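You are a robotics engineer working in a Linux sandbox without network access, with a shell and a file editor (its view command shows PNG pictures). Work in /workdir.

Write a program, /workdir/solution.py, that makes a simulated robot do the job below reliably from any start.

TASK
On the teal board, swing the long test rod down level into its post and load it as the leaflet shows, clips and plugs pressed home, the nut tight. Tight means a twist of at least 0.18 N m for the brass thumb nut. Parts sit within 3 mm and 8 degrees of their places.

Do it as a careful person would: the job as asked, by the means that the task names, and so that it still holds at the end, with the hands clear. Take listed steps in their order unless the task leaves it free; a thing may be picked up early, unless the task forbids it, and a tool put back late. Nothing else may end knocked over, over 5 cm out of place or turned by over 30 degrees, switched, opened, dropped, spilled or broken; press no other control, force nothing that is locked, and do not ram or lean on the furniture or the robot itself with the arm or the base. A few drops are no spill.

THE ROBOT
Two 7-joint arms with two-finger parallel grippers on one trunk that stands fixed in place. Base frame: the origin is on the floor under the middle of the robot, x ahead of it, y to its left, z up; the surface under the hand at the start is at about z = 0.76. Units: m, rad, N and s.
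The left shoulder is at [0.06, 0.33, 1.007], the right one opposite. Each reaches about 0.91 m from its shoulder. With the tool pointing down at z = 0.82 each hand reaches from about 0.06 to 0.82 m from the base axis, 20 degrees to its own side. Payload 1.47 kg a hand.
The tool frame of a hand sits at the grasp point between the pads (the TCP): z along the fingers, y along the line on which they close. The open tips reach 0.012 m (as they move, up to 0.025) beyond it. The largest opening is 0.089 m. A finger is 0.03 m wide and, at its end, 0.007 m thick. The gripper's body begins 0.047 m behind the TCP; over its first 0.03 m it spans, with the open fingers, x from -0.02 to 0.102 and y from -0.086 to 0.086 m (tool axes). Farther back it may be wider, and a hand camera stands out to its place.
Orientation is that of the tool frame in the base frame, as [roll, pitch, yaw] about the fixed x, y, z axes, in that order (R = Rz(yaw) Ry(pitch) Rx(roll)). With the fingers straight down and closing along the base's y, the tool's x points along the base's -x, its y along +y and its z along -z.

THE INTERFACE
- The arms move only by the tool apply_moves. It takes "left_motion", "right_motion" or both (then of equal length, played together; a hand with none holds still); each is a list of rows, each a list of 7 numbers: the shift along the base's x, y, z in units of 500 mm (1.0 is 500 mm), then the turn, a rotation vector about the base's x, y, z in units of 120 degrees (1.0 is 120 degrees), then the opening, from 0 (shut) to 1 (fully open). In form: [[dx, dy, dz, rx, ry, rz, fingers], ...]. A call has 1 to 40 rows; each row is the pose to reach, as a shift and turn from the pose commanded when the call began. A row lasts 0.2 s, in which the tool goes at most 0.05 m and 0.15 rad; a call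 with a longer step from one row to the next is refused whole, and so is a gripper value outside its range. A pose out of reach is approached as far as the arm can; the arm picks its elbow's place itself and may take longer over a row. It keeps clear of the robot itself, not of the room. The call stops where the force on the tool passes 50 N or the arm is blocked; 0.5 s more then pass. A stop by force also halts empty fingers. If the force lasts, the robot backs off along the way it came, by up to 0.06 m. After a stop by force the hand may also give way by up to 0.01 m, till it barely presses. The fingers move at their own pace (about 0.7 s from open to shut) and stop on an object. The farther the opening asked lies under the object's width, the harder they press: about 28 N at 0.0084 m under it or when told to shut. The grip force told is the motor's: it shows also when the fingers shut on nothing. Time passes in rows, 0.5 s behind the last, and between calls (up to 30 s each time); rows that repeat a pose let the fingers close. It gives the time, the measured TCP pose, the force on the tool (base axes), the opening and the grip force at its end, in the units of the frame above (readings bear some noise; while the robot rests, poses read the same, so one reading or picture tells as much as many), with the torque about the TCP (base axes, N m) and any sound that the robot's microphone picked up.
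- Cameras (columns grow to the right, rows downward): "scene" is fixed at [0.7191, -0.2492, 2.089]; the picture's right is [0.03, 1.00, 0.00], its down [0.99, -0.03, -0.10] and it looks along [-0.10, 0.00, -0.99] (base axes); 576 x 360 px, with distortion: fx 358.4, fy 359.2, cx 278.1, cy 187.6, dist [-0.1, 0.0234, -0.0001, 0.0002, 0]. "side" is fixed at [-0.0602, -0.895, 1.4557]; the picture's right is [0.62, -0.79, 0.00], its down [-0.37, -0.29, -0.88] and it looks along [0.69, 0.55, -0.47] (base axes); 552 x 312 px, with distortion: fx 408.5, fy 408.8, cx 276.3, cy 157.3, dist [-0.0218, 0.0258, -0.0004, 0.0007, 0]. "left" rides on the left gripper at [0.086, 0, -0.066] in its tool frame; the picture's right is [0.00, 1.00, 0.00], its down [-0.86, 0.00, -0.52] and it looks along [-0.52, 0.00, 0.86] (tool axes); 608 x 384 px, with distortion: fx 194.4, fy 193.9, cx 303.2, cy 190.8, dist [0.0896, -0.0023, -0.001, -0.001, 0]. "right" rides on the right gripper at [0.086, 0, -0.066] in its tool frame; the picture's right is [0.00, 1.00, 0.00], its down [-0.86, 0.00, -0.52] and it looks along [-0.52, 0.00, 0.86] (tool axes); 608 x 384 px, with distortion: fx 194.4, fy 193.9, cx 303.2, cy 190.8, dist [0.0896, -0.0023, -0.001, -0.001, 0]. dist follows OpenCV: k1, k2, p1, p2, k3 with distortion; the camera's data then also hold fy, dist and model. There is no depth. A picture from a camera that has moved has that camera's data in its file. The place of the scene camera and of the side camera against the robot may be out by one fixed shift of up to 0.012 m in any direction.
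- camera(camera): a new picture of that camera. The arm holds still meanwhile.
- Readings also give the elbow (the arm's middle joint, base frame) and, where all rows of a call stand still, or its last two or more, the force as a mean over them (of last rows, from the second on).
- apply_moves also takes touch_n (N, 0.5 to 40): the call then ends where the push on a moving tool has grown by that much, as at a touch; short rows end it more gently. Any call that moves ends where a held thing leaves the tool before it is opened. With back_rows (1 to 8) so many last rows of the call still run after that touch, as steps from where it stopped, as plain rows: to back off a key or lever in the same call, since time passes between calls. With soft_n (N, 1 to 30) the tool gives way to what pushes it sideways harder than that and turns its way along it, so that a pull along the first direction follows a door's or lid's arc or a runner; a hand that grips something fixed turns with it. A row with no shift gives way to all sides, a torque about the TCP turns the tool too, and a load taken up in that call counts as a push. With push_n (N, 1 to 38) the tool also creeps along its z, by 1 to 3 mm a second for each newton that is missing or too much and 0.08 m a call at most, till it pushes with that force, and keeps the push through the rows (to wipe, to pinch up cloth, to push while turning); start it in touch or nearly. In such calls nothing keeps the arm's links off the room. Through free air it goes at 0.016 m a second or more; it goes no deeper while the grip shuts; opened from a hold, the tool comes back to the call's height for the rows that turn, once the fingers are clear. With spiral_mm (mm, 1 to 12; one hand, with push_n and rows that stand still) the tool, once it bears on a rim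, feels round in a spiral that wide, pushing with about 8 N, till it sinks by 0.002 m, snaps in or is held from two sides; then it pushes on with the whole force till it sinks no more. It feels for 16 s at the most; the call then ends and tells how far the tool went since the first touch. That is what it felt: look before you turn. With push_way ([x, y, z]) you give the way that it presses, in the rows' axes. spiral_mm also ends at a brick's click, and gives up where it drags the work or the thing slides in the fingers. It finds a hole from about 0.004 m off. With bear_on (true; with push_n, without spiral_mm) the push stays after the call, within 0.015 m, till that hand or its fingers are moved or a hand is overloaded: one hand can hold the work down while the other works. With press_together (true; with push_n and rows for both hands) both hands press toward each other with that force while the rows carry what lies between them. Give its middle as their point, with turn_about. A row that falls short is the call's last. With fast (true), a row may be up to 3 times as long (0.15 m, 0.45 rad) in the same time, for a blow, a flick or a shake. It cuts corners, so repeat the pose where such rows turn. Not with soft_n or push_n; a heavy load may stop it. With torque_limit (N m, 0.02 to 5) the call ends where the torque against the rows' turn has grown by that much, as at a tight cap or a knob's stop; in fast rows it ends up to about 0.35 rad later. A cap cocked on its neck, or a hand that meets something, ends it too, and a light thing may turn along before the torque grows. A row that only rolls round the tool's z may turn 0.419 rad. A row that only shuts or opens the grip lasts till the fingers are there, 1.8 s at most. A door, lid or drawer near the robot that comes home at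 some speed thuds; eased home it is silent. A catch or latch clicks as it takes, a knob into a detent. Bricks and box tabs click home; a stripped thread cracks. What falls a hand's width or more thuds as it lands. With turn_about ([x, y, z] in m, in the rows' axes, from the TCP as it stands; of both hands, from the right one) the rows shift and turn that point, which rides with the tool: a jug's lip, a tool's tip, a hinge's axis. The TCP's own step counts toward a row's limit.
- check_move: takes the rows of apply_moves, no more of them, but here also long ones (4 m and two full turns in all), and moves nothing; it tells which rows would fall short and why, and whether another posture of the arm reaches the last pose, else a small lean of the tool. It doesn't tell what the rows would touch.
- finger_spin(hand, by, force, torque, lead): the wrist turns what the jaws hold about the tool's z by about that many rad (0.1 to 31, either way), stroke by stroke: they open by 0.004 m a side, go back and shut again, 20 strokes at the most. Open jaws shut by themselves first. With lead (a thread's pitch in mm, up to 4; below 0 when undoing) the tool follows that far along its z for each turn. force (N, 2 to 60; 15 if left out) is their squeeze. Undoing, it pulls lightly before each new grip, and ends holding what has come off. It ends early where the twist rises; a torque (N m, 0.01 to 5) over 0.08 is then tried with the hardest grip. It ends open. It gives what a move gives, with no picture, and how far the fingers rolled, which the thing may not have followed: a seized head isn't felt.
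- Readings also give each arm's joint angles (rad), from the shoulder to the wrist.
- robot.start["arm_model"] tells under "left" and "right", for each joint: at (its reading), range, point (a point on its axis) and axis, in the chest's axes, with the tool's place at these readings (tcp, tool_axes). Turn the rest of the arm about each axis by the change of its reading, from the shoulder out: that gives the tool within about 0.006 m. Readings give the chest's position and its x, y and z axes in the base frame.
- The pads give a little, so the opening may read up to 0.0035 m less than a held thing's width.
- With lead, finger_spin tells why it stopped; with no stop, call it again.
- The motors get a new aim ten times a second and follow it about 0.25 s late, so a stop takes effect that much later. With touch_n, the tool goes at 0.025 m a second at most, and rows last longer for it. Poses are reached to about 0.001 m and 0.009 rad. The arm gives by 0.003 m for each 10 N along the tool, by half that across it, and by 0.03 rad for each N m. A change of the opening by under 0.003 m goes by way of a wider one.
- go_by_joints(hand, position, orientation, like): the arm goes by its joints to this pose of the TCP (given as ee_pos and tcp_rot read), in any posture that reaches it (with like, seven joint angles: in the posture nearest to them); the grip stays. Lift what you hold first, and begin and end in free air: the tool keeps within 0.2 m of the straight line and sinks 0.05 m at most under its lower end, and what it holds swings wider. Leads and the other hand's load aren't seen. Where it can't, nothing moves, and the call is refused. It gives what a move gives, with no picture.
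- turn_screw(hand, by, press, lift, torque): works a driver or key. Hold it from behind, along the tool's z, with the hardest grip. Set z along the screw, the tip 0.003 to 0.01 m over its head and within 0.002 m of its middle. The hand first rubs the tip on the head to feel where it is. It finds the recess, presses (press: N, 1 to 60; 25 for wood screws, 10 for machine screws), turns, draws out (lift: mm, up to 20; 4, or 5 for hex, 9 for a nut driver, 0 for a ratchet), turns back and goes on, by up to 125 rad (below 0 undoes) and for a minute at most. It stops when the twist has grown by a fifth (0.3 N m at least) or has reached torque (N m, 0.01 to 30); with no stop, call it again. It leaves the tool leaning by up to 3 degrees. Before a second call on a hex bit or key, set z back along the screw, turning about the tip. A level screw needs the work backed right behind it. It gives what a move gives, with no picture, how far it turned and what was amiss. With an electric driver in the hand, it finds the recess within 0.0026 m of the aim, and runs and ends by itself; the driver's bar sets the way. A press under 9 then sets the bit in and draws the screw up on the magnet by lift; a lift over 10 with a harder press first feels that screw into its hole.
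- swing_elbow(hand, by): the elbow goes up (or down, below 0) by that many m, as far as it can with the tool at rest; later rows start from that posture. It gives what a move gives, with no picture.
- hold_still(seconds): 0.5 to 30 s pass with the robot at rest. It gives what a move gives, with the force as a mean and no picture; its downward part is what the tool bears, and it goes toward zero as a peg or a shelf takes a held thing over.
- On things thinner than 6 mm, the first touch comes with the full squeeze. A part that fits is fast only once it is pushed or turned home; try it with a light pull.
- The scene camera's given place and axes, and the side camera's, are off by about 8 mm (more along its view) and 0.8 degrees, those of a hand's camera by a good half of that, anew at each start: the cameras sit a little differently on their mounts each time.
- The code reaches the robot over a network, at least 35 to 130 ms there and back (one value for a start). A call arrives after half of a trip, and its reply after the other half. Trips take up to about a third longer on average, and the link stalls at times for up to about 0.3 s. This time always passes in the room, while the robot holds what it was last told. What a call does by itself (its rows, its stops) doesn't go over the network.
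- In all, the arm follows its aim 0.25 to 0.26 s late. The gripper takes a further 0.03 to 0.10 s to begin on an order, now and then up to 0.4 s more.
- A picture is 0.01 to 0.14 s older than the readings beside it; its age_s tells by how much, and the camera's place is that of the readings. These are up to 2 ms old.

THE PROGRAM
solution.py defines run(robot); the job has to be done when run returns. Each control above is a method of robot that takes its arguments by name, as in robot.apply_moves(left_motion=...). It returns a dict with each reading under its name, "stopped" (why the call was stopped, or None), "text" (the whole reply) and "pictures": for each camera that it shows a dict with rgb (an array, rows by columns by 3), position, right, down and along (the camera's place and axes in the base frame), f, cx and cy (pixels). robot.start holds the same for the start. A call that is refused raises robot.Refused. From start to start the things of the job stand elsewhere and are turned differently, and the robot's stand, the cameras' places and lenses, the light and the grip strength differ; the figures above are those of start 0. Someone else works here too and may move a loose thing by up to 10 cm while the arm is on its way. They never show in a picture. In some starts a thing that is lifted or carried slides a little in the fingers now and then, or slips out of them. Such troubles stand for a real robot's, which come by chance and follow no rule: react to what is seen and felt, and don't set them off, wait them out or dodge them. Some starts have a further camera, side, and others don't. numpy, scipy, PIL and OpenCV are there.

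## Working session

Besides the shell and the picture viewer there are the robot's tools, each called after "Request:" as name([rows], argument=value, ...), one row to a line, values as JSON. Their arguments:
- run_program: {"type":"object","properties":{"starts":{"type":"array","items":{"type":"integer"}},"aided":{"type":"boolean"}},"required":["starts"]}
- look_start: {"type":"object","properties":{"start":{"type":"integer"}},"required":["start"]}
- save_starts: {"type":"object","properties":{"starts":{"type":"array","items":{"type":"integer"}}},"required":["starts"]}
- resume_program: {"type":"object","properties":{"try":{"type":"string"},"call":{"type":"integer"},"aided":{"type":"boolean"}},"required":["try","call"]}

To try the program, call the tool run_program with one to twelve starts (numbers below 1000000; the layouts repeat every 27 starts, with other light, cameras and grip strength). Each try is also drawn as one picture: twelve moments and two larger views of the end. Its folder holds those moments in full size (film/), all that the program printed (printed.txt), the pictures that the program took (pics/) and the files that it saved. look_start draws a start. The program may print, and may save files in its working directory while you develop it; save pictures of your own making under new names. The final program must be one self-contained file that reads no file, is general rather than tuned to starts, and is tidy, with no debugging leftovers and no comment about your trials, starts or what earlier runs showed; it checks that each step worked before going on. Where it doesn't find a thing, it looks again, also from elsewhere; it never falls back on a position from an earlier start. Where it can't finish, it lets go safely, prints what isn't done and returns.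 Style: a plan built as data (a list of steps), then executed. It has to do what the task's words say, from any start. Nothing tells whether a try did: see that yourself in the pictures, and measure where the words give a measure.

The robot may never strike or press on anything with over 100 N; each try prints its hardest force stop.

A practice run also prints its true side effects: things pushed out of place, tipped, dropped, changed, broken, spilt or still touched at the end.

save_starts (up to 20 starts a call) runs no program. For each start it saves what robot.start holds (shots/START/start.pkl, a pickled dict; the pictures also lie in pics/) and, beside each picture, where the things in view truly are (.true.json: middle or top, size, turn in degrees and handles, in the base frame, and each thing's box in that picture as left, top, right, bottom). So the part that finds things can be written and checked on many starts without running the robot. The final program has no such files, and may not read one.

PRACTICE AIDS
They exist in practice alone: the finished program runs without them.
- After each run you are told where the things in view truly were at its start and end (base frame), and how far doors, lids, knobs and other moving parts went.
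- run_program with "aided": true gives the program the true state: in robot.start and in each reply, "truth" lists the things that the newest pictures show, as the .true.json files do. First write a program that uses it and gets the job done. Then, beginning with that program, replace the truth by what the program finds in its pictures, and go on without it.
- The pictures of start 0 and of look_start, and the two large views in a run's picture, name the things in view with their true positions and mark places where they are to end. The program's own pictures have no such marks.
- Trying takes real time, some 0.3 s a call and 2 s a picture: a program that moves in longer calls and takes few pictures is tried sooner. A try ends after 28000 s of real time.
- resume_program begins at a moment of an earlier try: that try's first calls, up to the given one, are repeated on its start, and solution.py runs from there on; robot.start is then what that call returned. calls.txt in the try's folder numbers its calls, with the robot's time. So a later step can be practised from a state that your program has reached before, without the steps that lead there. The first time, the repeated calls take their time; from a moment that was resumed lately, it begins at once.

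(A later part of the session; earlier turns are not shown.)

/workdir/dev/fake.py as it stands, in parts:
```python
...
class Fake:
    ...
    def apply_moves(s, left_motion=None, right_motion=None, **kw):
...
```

```bash
cd /workdir; ls runs | tail -5; sed 's/stops so far: [^/]*//; s/the commanded pose.*//' runs/013*/printed.txt | cut -c1-200 | head -150
```

```text
012_start76
012_start77
012_start78
012_start79
013_start90
done: find the board and the parts
  [79 #25 p10] inspect rest post [  30. -260.  814.] tilt 0 -> [  30. -262.  814.] tilt 2 0.82,0.79
  [79 #25 p10] plan left 2.1 (90, 15, -5, 10) direct
  [98 #30 p11] confirm 0.79
  [112 #40 p12] confirm 0.91
  [116 #43 p13] hold moved 0.7 0.90 w21.9
  [128 #49 p14] hold moved 0.7 0.81 w21.9
  [136 #54 p14] left {'touch_n': 3} F [-0.2 -0.1  1. ] w21.9 seat+[ 0.48 -0.39 10.53] a0.2 | stopped in row 4 (left hand): the force on the tool changed by as much as was asked; 
  [138 #55 p14] left {'push_n': 12, 'spiral_mm': 4} F [-0.7 -0.5 -0.4] w21.9 seat+[-0.33 -0.19 -0.23] a0.5 | the left tool went since the first touch: [-0.0011, 0.0001, -0.0009] / heard: snap / stoppe
  [140 #56 p14] left {'push_n': 12} F [-6.2  2.5 12.2] w21.9 seat+[-0.22 -0.26 -0.2 ] a0.6 | 
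  [144 #59 p15] home? rest post False seat+[ -0.98  -2.51 -13.05] a10.6 0.64
  [159 #64 p17] inspect rest post seat+[-0.22 -0.26 -0.2 ] a0.6 -> seat+[ 0.17 -0.45  0.61] a1.1 0.86,1.04
  [159 #64 p17] home? rest post True seat+[ 0.17 -0.45  0.61] a1.1 1.04
trouble (press the rest post into its socket): no free way for the left hand
  [170 #67 p17] left {} F [0.9 0.5 0.1] w0.0 [ 30.9   71.84 888.1 ] | / stopped in row 6 (left hand): the force on the tool passed its limit at 50 N (the readings are from after the stop); 
  [191 #75 p19] inspect rest post seat+[ 0.17 -0.45  0.61] a1.1 -> seat+[-0.09 -0.63 -1.15] a0.0 0.72,0.93
  [191 #75 p19] home? rest post True seat+[-0.09 -0.63 -1.15] a0.0 0.93
trouble (press the rest post into its socket): no free way for the left hand
  [198 #77 p19] left {} F [-3.9 -3.6 19.6] w18.3 [ 17.3   56.74 885.3 ] | heard: pop / 
  [217 #85 p22] inspect rest post seat+[-0.09 -0.63 -1.15] a0.0 -> [ 20.  48. 800.] tilt 105 1.23,1.13
  [217 #85 p22] plan left 4.7 (0, -45, 9, 7) direct
  [235 #88 p23] confirm 1.16
  [247 #96 p24] confirm 1.22
  [251 #99 p25] hold moved 0.8 1.14 w18.0
  [264 #105 p26] hold moved 1.5 1.08 w18.0
  [270 #110 p27] hold moved 0.6 1.09 w18.0
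  [278 #115 p27] left {'touch_n': 3} F [ 0.7 -1.4 -0.8] w18.0 seat+[-0.06 -2.4   0.38] a0.3 | heard: snap / / stopped in row 6 (left hand): the force on the tool changed by as much as was asked; 
  [280 #116 p27] left {'push_n': 12} F [-5.  -1.2 10.8] w18.0 seat+[ 0.   -2.55  0.35] a0.2 | 
  [284 #119 p28] home? rest post True seat+[-0.   -0.66 -1.15] a0.5 1.06
  [284 #119 p28] home? rest post True seat+[-0.   -0.66 -1.15] a0.5 1.06
done: press the rest post into its socket
  [298 #123 p29] rod 54.10000000000005 1.23
  [333 #138 p29] right {'push_n': 15} F [-9.  -8.3 14.2] w4.7 [ 20.1   99.54 875.1 ] | 
  [344 #143 p30] rod 1.7763568394002505e-15 1.03
done: swing the rod down into the post
  [360 #147 p32] inspect bubble level [  65. -323.  787.] tilt 4 -> [  65. -323.  786.] tilt 0 0.93,1.03
  [360 #147 p32] plan right 1.6 (270, 15, 0, 5) direct
  [369 #150 p33] confirm 1.16
  [383 #160 p34] confirm 1.21
  [387 #163 p35] hold moved 1.7 0.93 w44.3
  [404 #170 p36] hold moved 1.2 0.85 w44.3
  [412 #175 p36] right {'touch_n': 3} F [ 0.  -0.6  0.2] w44.3 seat+[ 0.36  0.15 -0.01] a0.5 | heard: snap / / stopped in row 7 (right hand): the force on the tool changed by as much as was asked; 
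  [414 #176 p36] right {'push_n': 12} F [-5.9 -4.2 12.1] w44.3 seat+[ 0.41  0.15 -0.1 ] a0.6 | 
  [419 #179 p37] home? bubble level True seat+[0.56 0.05 0.89] a1.8 1.00
  [419 #179 p37] home? bubble level True seat+[0.56 0.05 0.89] a1.8 1.00
done: clip the bubble level onto the rod
  [436 #185 p39] inspect weight saddle [-104.  277.  807.] tilt 0 -> [-104.  277.  807.] tilt 0 1.00,1.22
  [436 #185 p39] plan left 1.6 (0, 0, 0, 10) direct
  [445 #188 p40] confirm 1.27
  [455 #195 p41] confirm 1.43
  [459 #198 p42] hold moved 2.7 1.50 w22.0
  [468 #204 p43] hold moved 0.6 1.63 w22.0
  [476 #209 p43] left {'touch_n': 3} F [0.4 0.  0.4] w22.0 seat+[ 0.04 -0.71 10.99] a0.1 | / stopped in row 5 (left hand): the force on the tool changed by as much as was asked; 
  [483 #210 p43] left {'push_n': 12, 'spiral_mm': 4} F [ 0.6  0.6 -0.6] w22.0 seat+[-0.59  1.76 -1.99] a0.7 | the left tool went since the first touch: [-0.0001, 0.0024, -0.0128] / heard: snap / / sto
  [485 #211 p43] left {'push_n': 12} F [-4.4  2.2 10.5] w22.0 seat+[-0.49  1.76 -2.2 ] a0.7 | 
  [489 #214 p44] home? weight saddle True seat+[-0.65  1.03 -1.19] a1.7 1.39
  [489 #214 p44] home? weight saddle True seat+[-0.65  1.03 -1.19] a1.7 1.39
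done: clip the saddle onto the rod's end
  [501 #219 p46] inspect large weight [ 95. 258. 780.] tilt 4 -> [ 95. 258. 778.] tilt 0 1.18,1.11
  [501 #219 p46] plan left 1.3 (0, 0, 0, 3.5) direct
  [511 #222 p47] confirm 1.27
  [516 #225 p48] confirm 1.18
  [520 #228 p49] hold moved 0.7 1.04 w51.8
  [530 #234 p50] hold moved 0.6 0.84 w51.8
  [536 #238 p50] left {'touch_n': 3} F [ 0.8  0.5 -2.3] w51.8 [ 20. 145. 924.] tilt 0 | / stopped in row 4 (left hand): the force on the tool changed by as much as was asked; 
  [540 #239 p50] left {'push_n': 12, 'spiral_mm': 4} F [-0.6  0.5  0.3] w51.8 seat+[-0.89  0.31 -1.12] a0.2 | the left tool went since the first touch: [-0.0003, 0.0001, -0.0436] / / stopped in row 3 
  [544 #242 p51] home? large weight True seat+[-0.57  0.16 -0.16] a1.2 1.19
done: put the large weight on the saddle
  [556 #247 p53] inspect medium weight [-154.  -14.  773.] tilt 20 -> [-154.  -14.  773.] tilt 22 1.25,1.25
  [556 #247 p53] plan left 2.7 (0, 15, 0, 0) direct
  [572 #251 p54] confirm 1.33
  [587 #261 p55] confirm 1.27
  [590 #264 p56] hold moved 2.1 1.04 w39.4
  [600 #268 p57] hold moved 0.5 1.17 w39.4
  [612 #276 p58] home? medium weight False seat+[0.18 0.13 1.32] a8.5 1.31
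  [623 #281 p60] inspect medium weight seat+[-0.76  0.97 -0.85] a0.4 -> seat+[-0.55  0.69 -0.3 ] a0.6 1.26,1.32
  [623 #281 p60] home? medium weight True seat+[-0.55  0.69 -0.3 ] a0.6 1.32
done: put the medium weight on it
  [638 #286 p62] inspect small weight [-157.  230.  766.] tilt 177 -> [-157.  230.  765.] tilt 0 1.12,0.97
  [638 #286 p62] plan left 3.3 (0, -15, -12, 2) direct
  [650 #289 p63] confirm 0.94
  [660 #296 p64] confirm 0.94
  [664 #299 p65] hold moved 1.5 0.95 w30.1
  [674 #305 p66] hold moved 0.5 1.03 w30.1
  [681 #310 p66] left {'touch_n': 3} F [-1.6  1.  -0.9] w30.1 [ 19. 145. 922.] tilt 0 | / stopped in row 4 (left hand): the force on the tool changed by as much as was asked; 
  [684 #311 p66] left {'push_n': 12, 'spiral_mm': 4} F [-0.1  1.3  0.2] w30.1 seat+[-0.76 -0.25 -0.69] a1.4 | the left tool went since the first touch: [-0.0005, 0.0003, -0.0212] / / stopped in row 3 
  [688 #314 p67] home? small weight True seat+[-0.59 -0.45 -0.56] a1.4 1.00
done: put the small weight on it
  [713 #321 p69] inspect thumb nut [ -24. -287.  780.] tilt 4 -> [ -24. -286.  779.] tilt 0 1.06,1.04
  [713 #321 p69] plan left 1.6 (0, 15, 0, 3.5) direct
  [732 #325 p70] confirm 1.16
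  [746 #335 p71] confirm 1.03
  [750 #338 p72] hold moved 14.3 1.09 w26.0
trouble (put the thumb nut on the pin): no free way for the left hand
  [756 #340 p72] left {'touch_n': 3} F [-1.2 -0.6 -0.4] w26.0 [-87.  38. 788.] tilt 17 | / stopped in row 3 (left hand): the force on the tool changed by as much as was asked; 
  [772 #347 p74] inspect thumb nut [-87.  38. 788.] tilt 17 -> [-90.  36. 779.] tilt 0 1.15,0.98
  [772 #347 p74] plan left 0.5 (0, 0, 0, 7) direct
  [777 #350 p75] confirm 1.05
  [792 #360 p76] confirm 1.02
  [796 #363 p77] hold moved 2.5 0.89 w26.1
  [805 #369 p78] hold moved 0.6 0.90 w26.1
  [813 #374 p78] left {'touch_n': 3} F [-0.3 -0.5  0.6] w26.1 seat+[ 0.66 -0.52 11.15] a0.3 | / stopped in row 4 (left hand): the force on the tool changed by as much as was asked; 
  [817 #375 p78] left {'push_n': 12, 'spiral_mm': 4} F [ 0.6 -0.1  0.1] w25.0 seat+[-1.27  0.57  4.54] a0.3 | the left tool went since the first touch: [-0.0027, 0.0008, -0.0061] / / stopped in row 3 
  [821 #378 p79] home? thumb nut True seat+[ 0.65 -0.3   9.62] a0.2 1.18
done: put the thumb nut on the pin
  [821 #378 p79] home? thumb nut True seat+[ 0.65 -0.3   9.62] a0.2 1.18
  [844 #391 p79] left {'push_n': 6} F [-2.8  0.7  7. ] w26.0 [ 20.6  145.14 946.9 ] | 
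  [844 #392 p79] spin [ 20.5  144.94 943.6 ] / fingers rolled: 16.057 / strokes: 6
  [844 #393 p79] spin [ 20.3  145.14 939.8 ] / fingers rolled: 18.85 / strokes: 7
  [844 #394 p79] spin [ 20.6  145.34 939.4 ] / fingers rolled: 2.985 / strokes: 3 / stopped: the twist at the wrist rose to the torque asked for
  [844 #395 p79] spin [ 20.9  145.44 939.6 ] / fingers rolled: 1.03 / strokes: 2 / stopped: the twist at the wrist rose to the torque asked for
  [1037 #402 p81] inspect thumb nut seat+[0. 0. 0.] a0.0 -> seat+[-0.25  0.21  0.  ] a1.9 1.14,1.09
  [1037 #402 p81] home? thumb nut True seat+[-0.25  0.21  0.  ] a1.9 1.09
done: tighten the thumb nut
  [1051 #407 p83] inspect power plug [-98. -77. 779.] tilt 85 -> [-98. -76. 779.] tilt 92 1.09,0.88
  [1051 #407 p83] plan left 5.9 (270, -45, 9, 0) direct
  [1064 #410 p84] confirm 1.05
  [1074 #417 p85] confirm 1.09
  [1078 #420 p86] hold moved 0.8 0.85 w28.1
  [1096 #427 p87] hold moved 36.1 1.10 w28.1
trouble (press the power plug into its socket): the power plug sits badly in the fingers
  [1103 #429 p87] left {'touch_n': 3} F [-0.5  0.1  1.6] w28.1 [-88.  -2. 785.] tilt 90 | / stopped in row 3 (left hand): the force on the tool changed by as much as was asked; 
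  [1127 #437 p89] inspect power plug [-88.  -2. 785.] tilt 90 -> [-84.  -1. 779.] tilt 92 1.02,0.88
  [1127 #437 p89] plan left 5.9 (270, 45, -9, 0) direct
  [1144 #440 p90] confirm 0.98
  [1158 #450 p91] confirm 1.07
  [1162 #453 p92] hold moved 2.6 1.29 w28.0
  [1177 #460 p93] hold moved 1.1 1.14 w28.0
  [1184 #465 p93] left {'touch_n': 3} F [-0.3  1.1 -0.2] w28.0 seat+[-0.31 -0.38 10.87] a0.2 | / stopped in row 4 (left hand): the force on the tool changed by as much as was asked; 
  [1202 #466 p93] left {'push_n': 12, 'spiral_mm': 4} F [-6.9  7.4  9.7] w28.0 seat+[ 3.36 -0.73  1.7 ] a2.6 | the left tool went since the first touch: [0.0023, 0.0002, -0.007] / 
  [1206 #469 p94] home? power plug False seat+[2.33 0.48 1.01] a8.6 1.01
  [1222 #475 p96] inspect power plug seat+[ 3.36 -0.73  1.7 ] a2.6 -> seat+[ 0.83 -0.7   3.78] a2.2 1.37,0.82
  [1222 #475 p96] home? power plug True seat+[ 0.83 -0.7   3.78] a2.2 0.82
  [1231 #478 p96] left {'touch_n': 4} F [-0.5  0.1  0.3] w0.0 [ -22.   -164.56  844.2 ] | / stopped in row 6 (left hand): the force on the tool changed by as much as was asked; 
  [1236 #479 p96] left {'push_n': 25} F [-6.5  8.8 24.1] w0.0 [ -21.6  -165.06  841.  ] | heard: snap / 
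  [1253 #485 p98] inspect power plug seat+[ 0.83 -0.7   3.78] a2.2 -> seat+[ 0.61 -0.02 -2.35] a0.4 1.33,0.88
  [1253 #485 p98] home? power plug False seat+[ 0.61 -0.02 -2.35] a0.4 0.88
trouble (press the power plug into its socket): the power plug is not pressed home
  [1265 #489 p100] inspect power plug seat+[ 0.61 -0.02 -2.35] a0.4 -> seat+[ 0.72 -0.05 -2.35] a0.6 1.32,0.87
  [1265 #489 p100] home? power plug False seat+[ 0.72 -0.05 -2.35] a0.6 0.87
  [1265 #489 p100] plan left 2.0 (270, -15, 0, 5) direct
  [1282 #494 p101] confirm 1.03
  [1296 #503 p102] confirm 0.67
  [1299 #505 p102] left {} F [-0.8 -0.1  0.3] w28.1 seat+[ 0.81 -0.96 19.65] a0.8 | heard: pop / 
  [1299 #506 p103] hold moved 21.4 1.06 w28.1
trouble (press the power plug into its socket): the power plug sits badly in the fingers
  [1308 #508 p103] left {'touch_n': 3} F [-0.8 -0.3  0.5] w28.1 [-88.  41. 798.] tilt 30 | / stopped in row 2 (left hand): the force on the tool changed by as much as was asked; 
  [1326 #515 p105] inspect power plug [-88.  41. 798.] tilt 30 -> [-93.  49. 790.] tilt 0 1.20,1.13
  [1326 #515 p105] plan left 1.0 (270, -15, 0, 10) direct
  [1335 #518 p106] confirm 1.07
```

```bash
cd /workdir; ls runs/013*; ls runs/006*; grep -n "heard" runs/006*/printed.txt | cut -c1-220 | head -30; python3 dev/lg.py 013 full 13 35 42 49 72 77 86 87 92
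```

```text
calls.txt
film
film.png
log.pk
pics
printed.txt
solution.py
runs/006_start12:
Lov0.pkl
Lov1.pkl
Lov2.pkl
Rov0.pkl
Rov1.pkl
Rov2.pkl
bubble_at.pkl
bubble_done.pkl
bubble_held.pkl
bubble_hover.pkl
bubble_over.pkl
calls.txt
film
film.png
hand0.pkl
hand1.pkl
hand2.pkl
large_at.pkl
large_held.pkl
large_hover.pkl
large_over.pkl
mounts.pk
pics
printed.txt
psock0.pkl
psock1.pkl
rest_at.pkl
rest_done.pkl
rest_held.pkl
rest_hover.pkl
rest_over.pkl
rod_at.pkl
rod_done.pkl
rod_hover.pkl
rod_over.pkl
rodv0.pkl
rodv1.pkl
rodv2.pkl
solution.py
tenon0.pkl
tenon1.pkl
weight_at.pkl
weight_done.pkl
weight_held.pkl
weight_hover.pkl
weight_over.pkl

runs/006_start39:
Lov0.pkl
Lov1.pkl
Lov2.pkl
Rov0.pkl
Rov1.pkl
Rov2.pkl
bubble_at.pkl
bubble_done.pkl
bubble_held.pkl
bubble_hover.pkl
bubble_over.pkl
calls.txt
film
film.png
hand0.pkl
hand1.pkl
hand2.pkl
large_at.pkl
large_held.pkl
large_hover.pkl
large_over.pkl
mounts.pk
pics
printed.txt
psock0.pkl
psock1.pkl
rest_at.pkl
rest_done.pkl
rest_held.pkl
rest_hover.pkl
rest_over.pkl
rod_at.pkl
rod_done.pkl
rod_hover.pkl
rod_over.pkl
rodv0.pkl
rodv1.pkl
rodv2.pkl
solution.py
tenon0.pkl
tenon1.pkl
weight_at.pkl
weight_done.pkl
weight_held.pkl
weight_hover.pkl
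weight_over.pkl
runs/006_start12/printed.txt:11:      | right joints allow a turn about the tool's z of: [4.014, -2.618] / heard: snap / stopped in row 7 (right hand): the force on the tool changed by as much as was asked; the commanded
runs/006_start12/printed.txt:46:      | right joints allow a turn about the tool's z of: [3.142, -3.84] / heard: snap / stopped in row 6 (right hand): the force on the tool changed by as much as was asked; the commanded 
runs/006_start12/printed.txt:66:      | right joints allow a turn about the tool's z of: [4.189, -2.443] / heard: snap / stopped in row 7 (right hand): the force on the tool changed by as much as was asked; the commanded
runs/006_start39/printed.txt:13:      | right joints allow a turn about the tool's z of: [3.84, -2.618] / the right tool went since the first touch: [0.0006, 0.0005, -0.0134] / heard: snap / stopped in row 3 (right hand)
runs/006_start39/printed.txt:36:      | right joints allow a turn about the tool's z of: [4.363, -2.618] / heard: snap / stopped in row 11 (right hand): the force on the tool changed by as much as was asked; the commande
runs/006_start39/printed.txt:50:      | right joints allow a turn about the tool's z of: [2.269, -4.014] / heard: snap / stopped in row 5 (right hand): the force on the tool changed by as much as was asked; the commanded
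runs/006_start39/printed.txt:72:      | right joints allow a turn about the tool's z of: [4.189, -2.618] / the right tool went since the first touch: [0.0001, 0.0006, -0.0008] / heard: snap / stopped in row 3 (right hand
```

View /workdir/view/a.png

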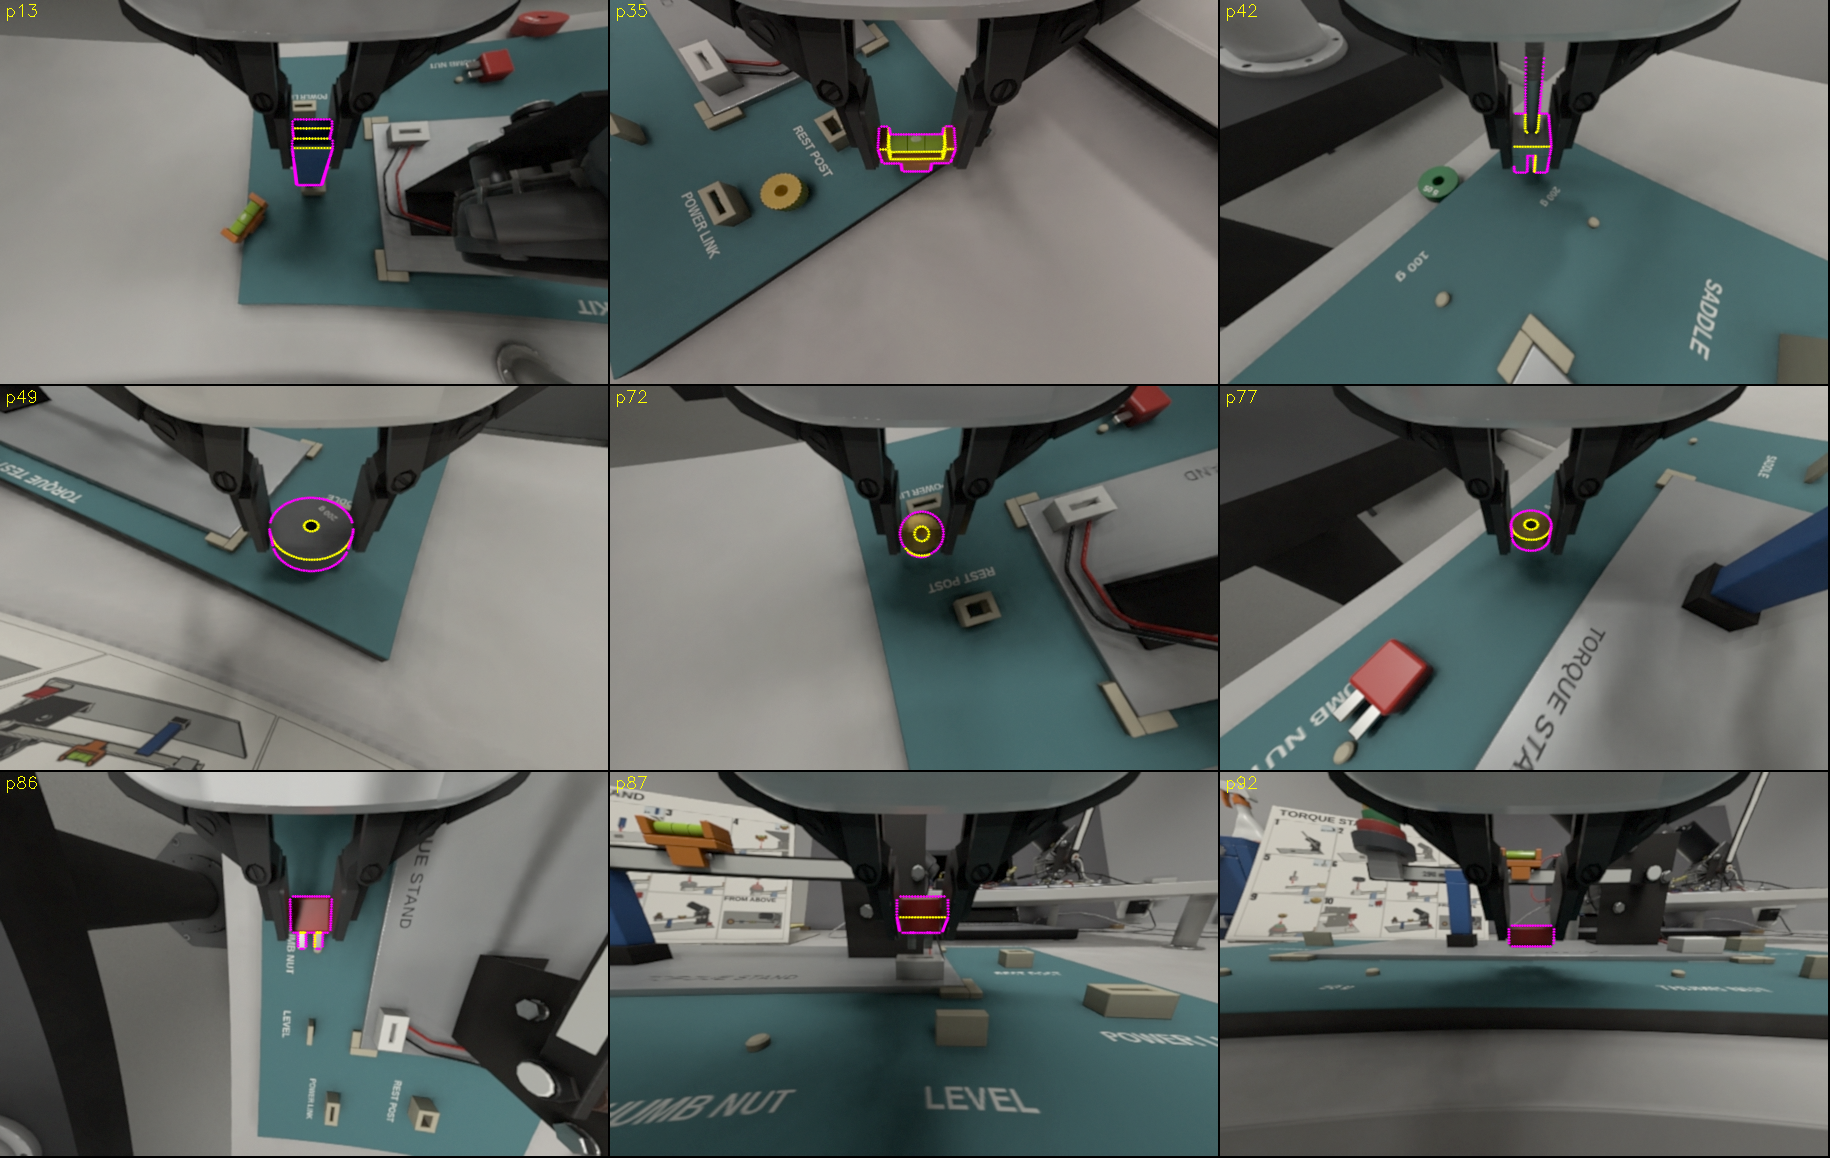

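```bash
cd /workdir; for s in 12 39; do echo == $s; sed 's/right joints allow[^/]*//; s/the commanded pose.*//' runs/006_start$s/printed.txt | sed -n 8,44p | cut -c1-240; done; grep -n "soft_n\|push_n" runs/013*/calls.txt | head -8 | cut -c1-300; sed -n 130,142p runs/013*/calls.txt | cut -c1-250
```

```text
== 12
[124.8] hover: stop=None F=[ 0.2  0.8 -1.2] T=[0.   0.01 0.  ] open=17.8 grip=28.3 [-0.1   0.7  22.05 -0.   -7.79  4.92]
      | 
[126.8] touch: stop=stopped in row 7 (right hand): the force on the tool changed by as much as was asked; 
      | / heard: snap / stopped in row 7 (right hand): the force on the tool changed by as much as was asked; 
[129.0] push 6: stop=None F=[-2.6 -2.8  7.2] T=[-0.07 -0.01 -0.02] open=17.8 grip=28.0 [-0.3  -0.4   1.35  0.    0.87 -7.09]
      | 
[131.2] push 12: stop=None F=[-4.9 -4.2 12. ] T=[-0.15  0.16  0.  ] open=17.8 grip=27.8 [-0.3  -0.4   1.25  0.   -0.   -6.59]
      | 
[133.4] push 20: stop=None F=[-6.1 -5.7 19.2] T=[-0.22  0.23 -0.03] open=17.8 grip=27.8 [-0.2  -0.3   1.25 -2.    0.01 -6.59]
      | 
[135.6] opened: stop=None F=[-0.2  0.3  0.3] T=[0.   0.02 0.03] open=31.6 grip=0.0 
      | 
   truth [ 20.    75.   779.25] {'name': 'forked rest post', 'centre': [0.515, 0.045, 0.82], 'size': [0.022, 0.018, 0.081], 'yaw': 90.0, 'tilt': 0, 'foot_top_z': [0.779, 0.86]}
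[146.8] at rod: stop=None F=[-0.2  0.   0.4] T=[ 0.01 -0.01  0.01] open=24.0 grip=0.1 [-0.1   0.62  1.12  1.56 -3.8  -4.19]
      | 
[148.3] closed: stop=None F=[ 0.9 -0.3  0.6] T=[-0.07  0.01 -0.04] open=4.8 grip=26.5 
      | 
[150.7] rod 40: stop=None F=[0.  1.3 3.7] T=[-0.07  0.13 -0.07] open=4.8 grip=27.6 [-0.3  -0.03  2.6  -0.13 -8.11 -6.6 ]
      | 
[153.1] rod 20: stop=None F=[0.8 2.2 3.4] T=[-0.37  0.06 -0.03] open=4.8 grip=26.9 [  0.     1.31   1.75 -10.06  -8.09  -2.69]
      | 
[155.5] rod 6: stop=None F=[2.4 4.6 1.7] T=[-0.16 -0.01  0.01] open=4.8 grip=27.4 [ 0.2   1.47  2.26 -6.72 -8.55 -0.67]
      | 
[158.7] rod down: stop=stopped in row 12 (right hand): the force on the tool changed by as much as was asked; 
      | / stopped in row 12 (right hand): the force on the tool changed by as much as was asked; 
[160.1] opened: stop=None F=[ 0.7 -0.1  0. ] T=[-0.01 -0.01 -0.03] open=19.7 grip=0.1 
      | 
{'name': 'long test rod', 'centre': [0.515, -0.018, 0.857], 'handles': [[0.515, 0.02, 0.857]], 'moves': 'turns', 'axis': [1.0, 0.0, 0.0], 'pivot': [0.515, -0.165, 0.857], 'now': -0.1, 'shut_open': [0.0, 55.0]}
bubble level right 1.98 (90, 15, -5, 5) plan s 0.7
[186.5] at part: stop=None F=[-0.4 -0.5  0.3] T=[-0.03  0.02 -0.01] open=57.9 grip=0.1 [ 0.09 -0.53 -0.72 -0.56  0.24  1.37]
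      | 
[188.0] closed: stop=None F=[-0.4  0.2  0.1] T=[-0.04 -0.01  0.02] open=44.2 grip=27.5 [ 0.09 -0.63 -0.82 -0.56  0.24  1.37]
      | 
[190.2] lifted: stop=None F=[ 0.3  1.2 -0.3] T=[0.02 0.   0.  ] open=44.2 grip=27.7 [ 0.39 -0.03 24.38 -0.56  0.24  1.37]
      | 
[203.6] hover: stop=None F=[-0.4  0.4 -0.7] T=[ 0.02 -0.01  0.02] open=44.2 grip=27.9 [-0.33 -0.32 20.    3.86  4.01  3.81]
      | 
== 39
[123.1] hover: stop=None F=[-0.5  0.1  0.3] T=[ 0.   -0.03 -0.03] open=17.8 grip=22.9 [ 0.3   0.   22.05  1.97  4.5  -1.2 ]
      | 
[124.4] touch: stop=stopped in row 3 (right hand): the force on the tool changed by as much as was asked; 
      | / stopped in row 3 (right hand): the force on the tool changed by as much as was asked; 
[128.8] spiral: stop=stopped in row 3 (right hand): it sank and bears again, or is held from two sides; 
      | / the right tool went since the first touch: [0.0006, 0.0005, -0.0134] / heard: snap / stopped in row 3 (right hand): it sank and bears again, or is held from two sides; 
[129.8] touch2: stop=stopped in row 2 (right hand): the force on the tool changed by as much as was asked; 
      | / stopped in row 2 (right hand): the force on the tool changed by as much as was asked; 
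[131.9] push 6: stop=None F=[-1.9 -2.5  5.8] T=[ 0.06  0.11 -0.03] open=17.8 grip=23.6 [ 0.7   0.3   2.75 16.99  1.8  -5.58]
      | 
[134.1] push 12: stop=None F=[-3.8 -3.1 10.4] T=[ 0.    0.16 -0.01] open=17.8 grip=23.1 [ 0.7   0.4   2.75 14.99  1.8  -4.59]
      | 
[136.3] push 20: stop=None F=[-6.8 -6.5 19.2] T=[-0.13  0.25 -0.03] open=17.8 grip=22.9 [ 0.8   0.5   2.75 14.    0.06 -3.59]
      | 
[138.5] opened: stop=None F=[ 0.8 -0.5 -0.2] T=[-0.01 -0.05  0.01] open=31.1 grip=0.1 
      | 
   truth [ 20.    75.   779.25] {'name': 'forked rest post', 'centre': [0.515, 0.045, 0.82], 'size': [0.022, 0.018, 0.081], 'yaw': 90.0, 'tilt': 0, 'foot_top_z': [0.779, 0.86]}
[148.4] at rod: stop=None F=[-0.2 -0.7 -0.4] T=[0.   0.02 0.02] open=24.2 grip=0.1 [ 0.4   1.52  0.62 -3.44 -2.08  2.27]
      | 
[149.9] closed: stop=None F=[-2.3 -0.8  0.5] T=[-0.01  0.05  0.  ] open=4.5 grip=22.4 
      | 
[152.2] rod 40: stop=None F=[-1.6  1.5  3.4] T=[-0.26  0.02  0.03] open=4.5 grip=22.2 [-0.3   0.97  1.2  -3.13 -2.76 -0.1 ]
      | 
[154.6] rod 20: stop=None F=[0.2 1.3 2.6] T=[-0.27  0.    0.08] open=4.5 grip=22.2 [-0.4   1.51  0.35 -8.07 -6.2  -2.03]
      | 
[157.0] rod 6: stop=None F=[1.6 2.7 2. ] T=[-0.18 -0.04  0.01] open=4.5 grip=22.0 [-0.4   1.67  0.46 -6.71 -5.57  1.64]
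      | 
[159.9] rod down: stop=stopped in row 11 (right hand): the force on the tool changed by as much as was asked; 
      | / heard: snap / stopped in row 11 (right hand): the force on the tool changed by as much as was asked; 
[161.3] opened: stop=None F=[ 0.  -0.7 -0.1] T=[-0.03 -0.03 -0.02] open=19.9 grip=0.1 
      | 
{'name': 'long test rod', 'centre': [0.515, -0.018, 0.857], 'handles': [[0.515, 0.02, 0.857]], 'moves': 'turns', 'axis': [1.0, 0.0, 0.0], 'pivot': [0.515, -0.165, 0.857], 'now': -0.1, 'shut_open': [0.0, 55.0]}
bubble level right 1.98 (90, 15, -5, 5) plan s 0.7
[187.2] at part: stop=None F=[ 0.1 -0.5  0.4] T=[-0.02 -0.03  0.02] open=58.2 grip=0.1 [ 0.19  0.17  0.48  1.41 -1.9  -0.19]
      | 
[188.9] closed: stop=None F=[ 0.5 -1.1  0.7] T=[0.   0.03 0.03] open=44.0 grip=22.8 [ 0.49  0.17 -0.32  1.41 -1.9  -0.19]
      | 
130 315.7 s apply_moves
131 317.1 s apply_moves
132 318.4 s apply_moves
133 319.8 s apply_moves
134 321.1 s apply_moves
135 322.5 s apply_moves
136 328.1 s apply_moves
137 330.8 s apply_moves
138 333.0 s apply_moves
139 335.2 s apply_moves
140 337.7 s apply_moves
141 342.4 s apply_moves
142 344.1 s apply_moves
```

```bash
cd /workdir; cp solution.py /tmp/sol_013.py; cat > solution.py <<'EOF'
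import numpy as np
def run(robot):
    r = robot.start
    def show(tag, r):
        extra = [l for l in r['text'].splitlines() if 'heard' in l or 'stopped' in l]
        print(tag, np.round(np.array(r['right_ee_pos']) * 1000, 1), r['right_wrist_force'], round(r['right_opening'] * 1000, 1), str(extra)[:100])
    def move(dz, n=4):
        rows = [[0, 0, dz * (i + 1) / n / 500, 0, 0, 0, 0] for i in range(n)]
        return robot.apply_moves(right_motion=rows + rows[-1:] * 3)
    show('start', r)
    for rep in range(2):
        for i in range(10):
            r = move(2); show('up', r)
        for i in range(16):
            r = move(-2); show('down', r)
            if r['right_wrist_force'][2] > 26: break
EOF
```

```text
(no output)
```

Request:
resume_program(try="013_start90", call=138)

```text
start 90: the program ran to its end; ended at 435 s after 52 calls; force stops 1, the hardest at 50 N; side effects: rg post is still touched; rg rod is still touched; picture: runs/014_start90/film.png
truly, at the start (base frame, m): large test weight middle [0.64, 0.328, 0.778], turned -110.0 degrees; medium test weight middle [0.392, 0.056, 0.772], turned 12.0 degrees; small test weight middle [0.388, 0.3, 0.765], turned 18.0 degrees; forked rest post middle [0.575, -0.19, 0.814], turned -90.0 degrees; weight saddle middle [0.441, 0.347, 0.807], turned -52.0 degrees; brass thumb nut middle [0.521, -0.216, 0.779], turned 88.0 degrees; clip-on bubble level middle [0.61, -0.252, 0.786], turned 145.0 degrees; power link plug middle [0.447, -0.006, 0.778], turned -176.0 degrees; long test rod middle [0.565, 0.02, 0.977], turned to 54.8 degrees (shut 0.0, open 55.0); torque stand middle [0.58, 0.07, 0.882], turned -90.0 degrees
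truly, at the end (base frame, m): large test weight middle [0.641, 0.328, 0.778], turned -110.0 degrees; medium test weight middle [0.392, 0.056, 0.772], turned 13.0 degrees; small test weight middle [0.388, 0.3, 0.765], turned 18.0 degrees; forked rest post middle [0.566, 0.146, 0.82], turned -90.0 degrees; weight saddle middle [0.442, 0.347, 0.807], turned -52.0 degrees; brass thumb nut middle [0.521, -0.216, 0.779], turned 88.0 degrees; clip-on bubble level middle [0.61, -0.252, 0.786], turned 145.0 degrees; power link plug middle [0.448, -0.006, 0.778], turned -176.0 degrees; long test rod middle [0.566, 0.083, 0.857], turned to -0.1 degrees (shut 0.0, open 55.0); torque test kit board middle [0.546, 0.07, 0.775], turned -90.0 degrees; torque stand middle [0.581, 0.071, 0.882], turned -90.0 degrees; red battery lead middle [0.793, 0.0, 0.88]; torque test leaflet middle [0.827, 0.37, 0.893], turned -81.0 degrees; red crocodile clip middle [0.859, -0.028, 0.963], turned -85.0 degrees; black switch box middle [0.738, -0.16, 0.865], turned -90.0 degrees; red motor switch middle [0.738, -0.161, 0.878], turned to 12.0 degrees (shut -12.0, open 12.0)
truly, parts that move: long test rod turns from 0 (shut) to 55 (open) degrees: 54.8 at the start, -0.1 to 54.8 on the way, -0.1 at the end; red motor switch turns from -12 (shut) to 12 (open) degrees: 12 at the start, 12 to 12 on the way, 12 at the end; yellow pointer turns from 0 (shut) to 140 (open) degrees: 97 at the start, 97 to 97 on the way, 97 at the end
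0] 4.9 []
up [565.3 169.9 874.9] [-5.0, -6.0, 8.2] 4.9 []
up [565.3 169.9 874.9] [-4.5, -3.2, 4.9] 4.9 []
up [565.4 170.  874.9] [-2.7, -3.8, 3.2] 4.9 []
up [565.4 170.  874.9] [-0.9, -2.3, 0.3] 4.9 []
up [565.4 170.  875. ] [-1.3, -3.5, 0.4] 4.9 []
up [565.6 169.7 877.7] [-1.1, -1.4, -0.1] 4.9 []
up [565.4 169.8 879.9] [-2.5, -4.9, 0.9] 4.9 []
up [565.5 169.9 882. ] [-1.3, -4.9, -0.3] 4.9 []
down [565.5 170.  882.3] [-1.8, -2.7, 0.9] 4.9 []
down [565.5 170.1 881.8] [-5.6, -6.1, 1.4] 4.9 []
down [565.5 170.  880.8] [-4.2, -5.1, 0.2] 4.9 []
down [565.6 170.2 880. ] [-3.7, -3.9, 1.9] 4.9 []
down [565.6 170.3 878.6] [-5.3, -5.2, 2.7] 4.9 []
down [565.7 170.2 875.6] [-6.4, -6.0, 2.2] 4.9 []
down [565.7 170.2 875.3] [-4.9, -5.9, 3.3] 4.9 []
down [565.7 170.2 875.3] [-3.8, -5.3, 3.6] 4.9 []
down [565.7 170.1 875.2] [-4.8, -5.8, 7.6] 4.9 []
down [565.8 170.1 875.1] [-6.7, -7.4, 9.0] 5.1 []
down [565.7 170.4 875. ] [-8.0, -9.4, 12.2] 5.1 []
down [565.7 170.4 875. ] [-8.6, -10.6, 14.9] 5.1 []
down [565.8 170.4 874.9] [-9.5, -11.3, 16.7] 5.1 []
down [565.8 171.  873.9] [-12.3, -11.6, 19.1] 5.1 []
down [565.8 171.1 873.8] [-9.9, -11.3, 19.1] 5.1 []
down [565.9 171.6 871.8] [-11.4, -10.3, 19.8] 5.1 []
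up [566.  171.7 871.8] [-11.9, -10.5, 18.8] 5.1 []
up [566.  171.7 871.8] [-8.8, -10.0, 15.1] 5.1 []
up [566.1 171.8 871.8] [-8.0, -7.6, 13.3] 5.1 []
up [566.1 171.8 871.9] [-5.3, -4.9, 8.4] 5.1 []
up [566.1 171.8 871.9] [-4.5, -3.5, 6.5] 4.6 []
up [566.1 171.8 871.9] [-3.6, -2.8, 5.2] 5.1 []
up [566.2 171.8 871.9] [-4.8, -4.8, 4.1] 4.6 []
up [566.2 171.9 871.9] [-2.6, -2.1, 3.0] 4.6 []
up [566.2 171.9 871.9] [-1.0, -0.3, 3.4] 4.6 []
up [566.2 171.9 872. ] [1.9, 1.8, 0.2] 4.6 []
down [566.1 171.9 871.9] [0.8, 1.3, 2.7] 4.6 []
down [566.1 171.9 871.9] [-0.5, -0.3, 5.3] 4.6 []
down [566.2 171.9 871.9] [-2.3, 0.2, 8.0] 4.6 []
down [566.1 171.8 871.9] [-0.3, 1.6, 8.8] 4.6 []
down [566.1 171.8 871.8] [-1.9, 1.3, 11.1] 4.6 []
down [566.2 171.8 871.8] [-4.7, -1.3, 15.2] 5.2 []
down [566.2 171.8 871.7] [-6.7, -3.4, 17.2] 5.2 []
down [566.2 171.8 871.6] [-7.3, -5.8, 20.5] 5.2 []
down [566.  172.4 870. ] [-6.1, -4.0, 20.0] 5.2 []
down [566.2 172.8 866.6] [-5.2, -2.2, 16.5] 4.8 []
down [566.1 173.  863.2] [-2.8, -1.8, 16.1] 4.8 []
down [566.2 173.1 861.4] [-3.6, -0.5, 14.9] 4.8 []
down [566.2 173.3 859.5] [-2.5, -0.6, 15.6] 4.8 []
down [566.1 173.6 857.8] [-4.2, -0.4, 16.1] 4.8 []
down [566.3 173.5 856.2] [-5.3, -1.3, 16.5] 4.8 []
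down [566.3 173.5 855.9] [-6.0, -1.9, 18.6] 4.8 []
```

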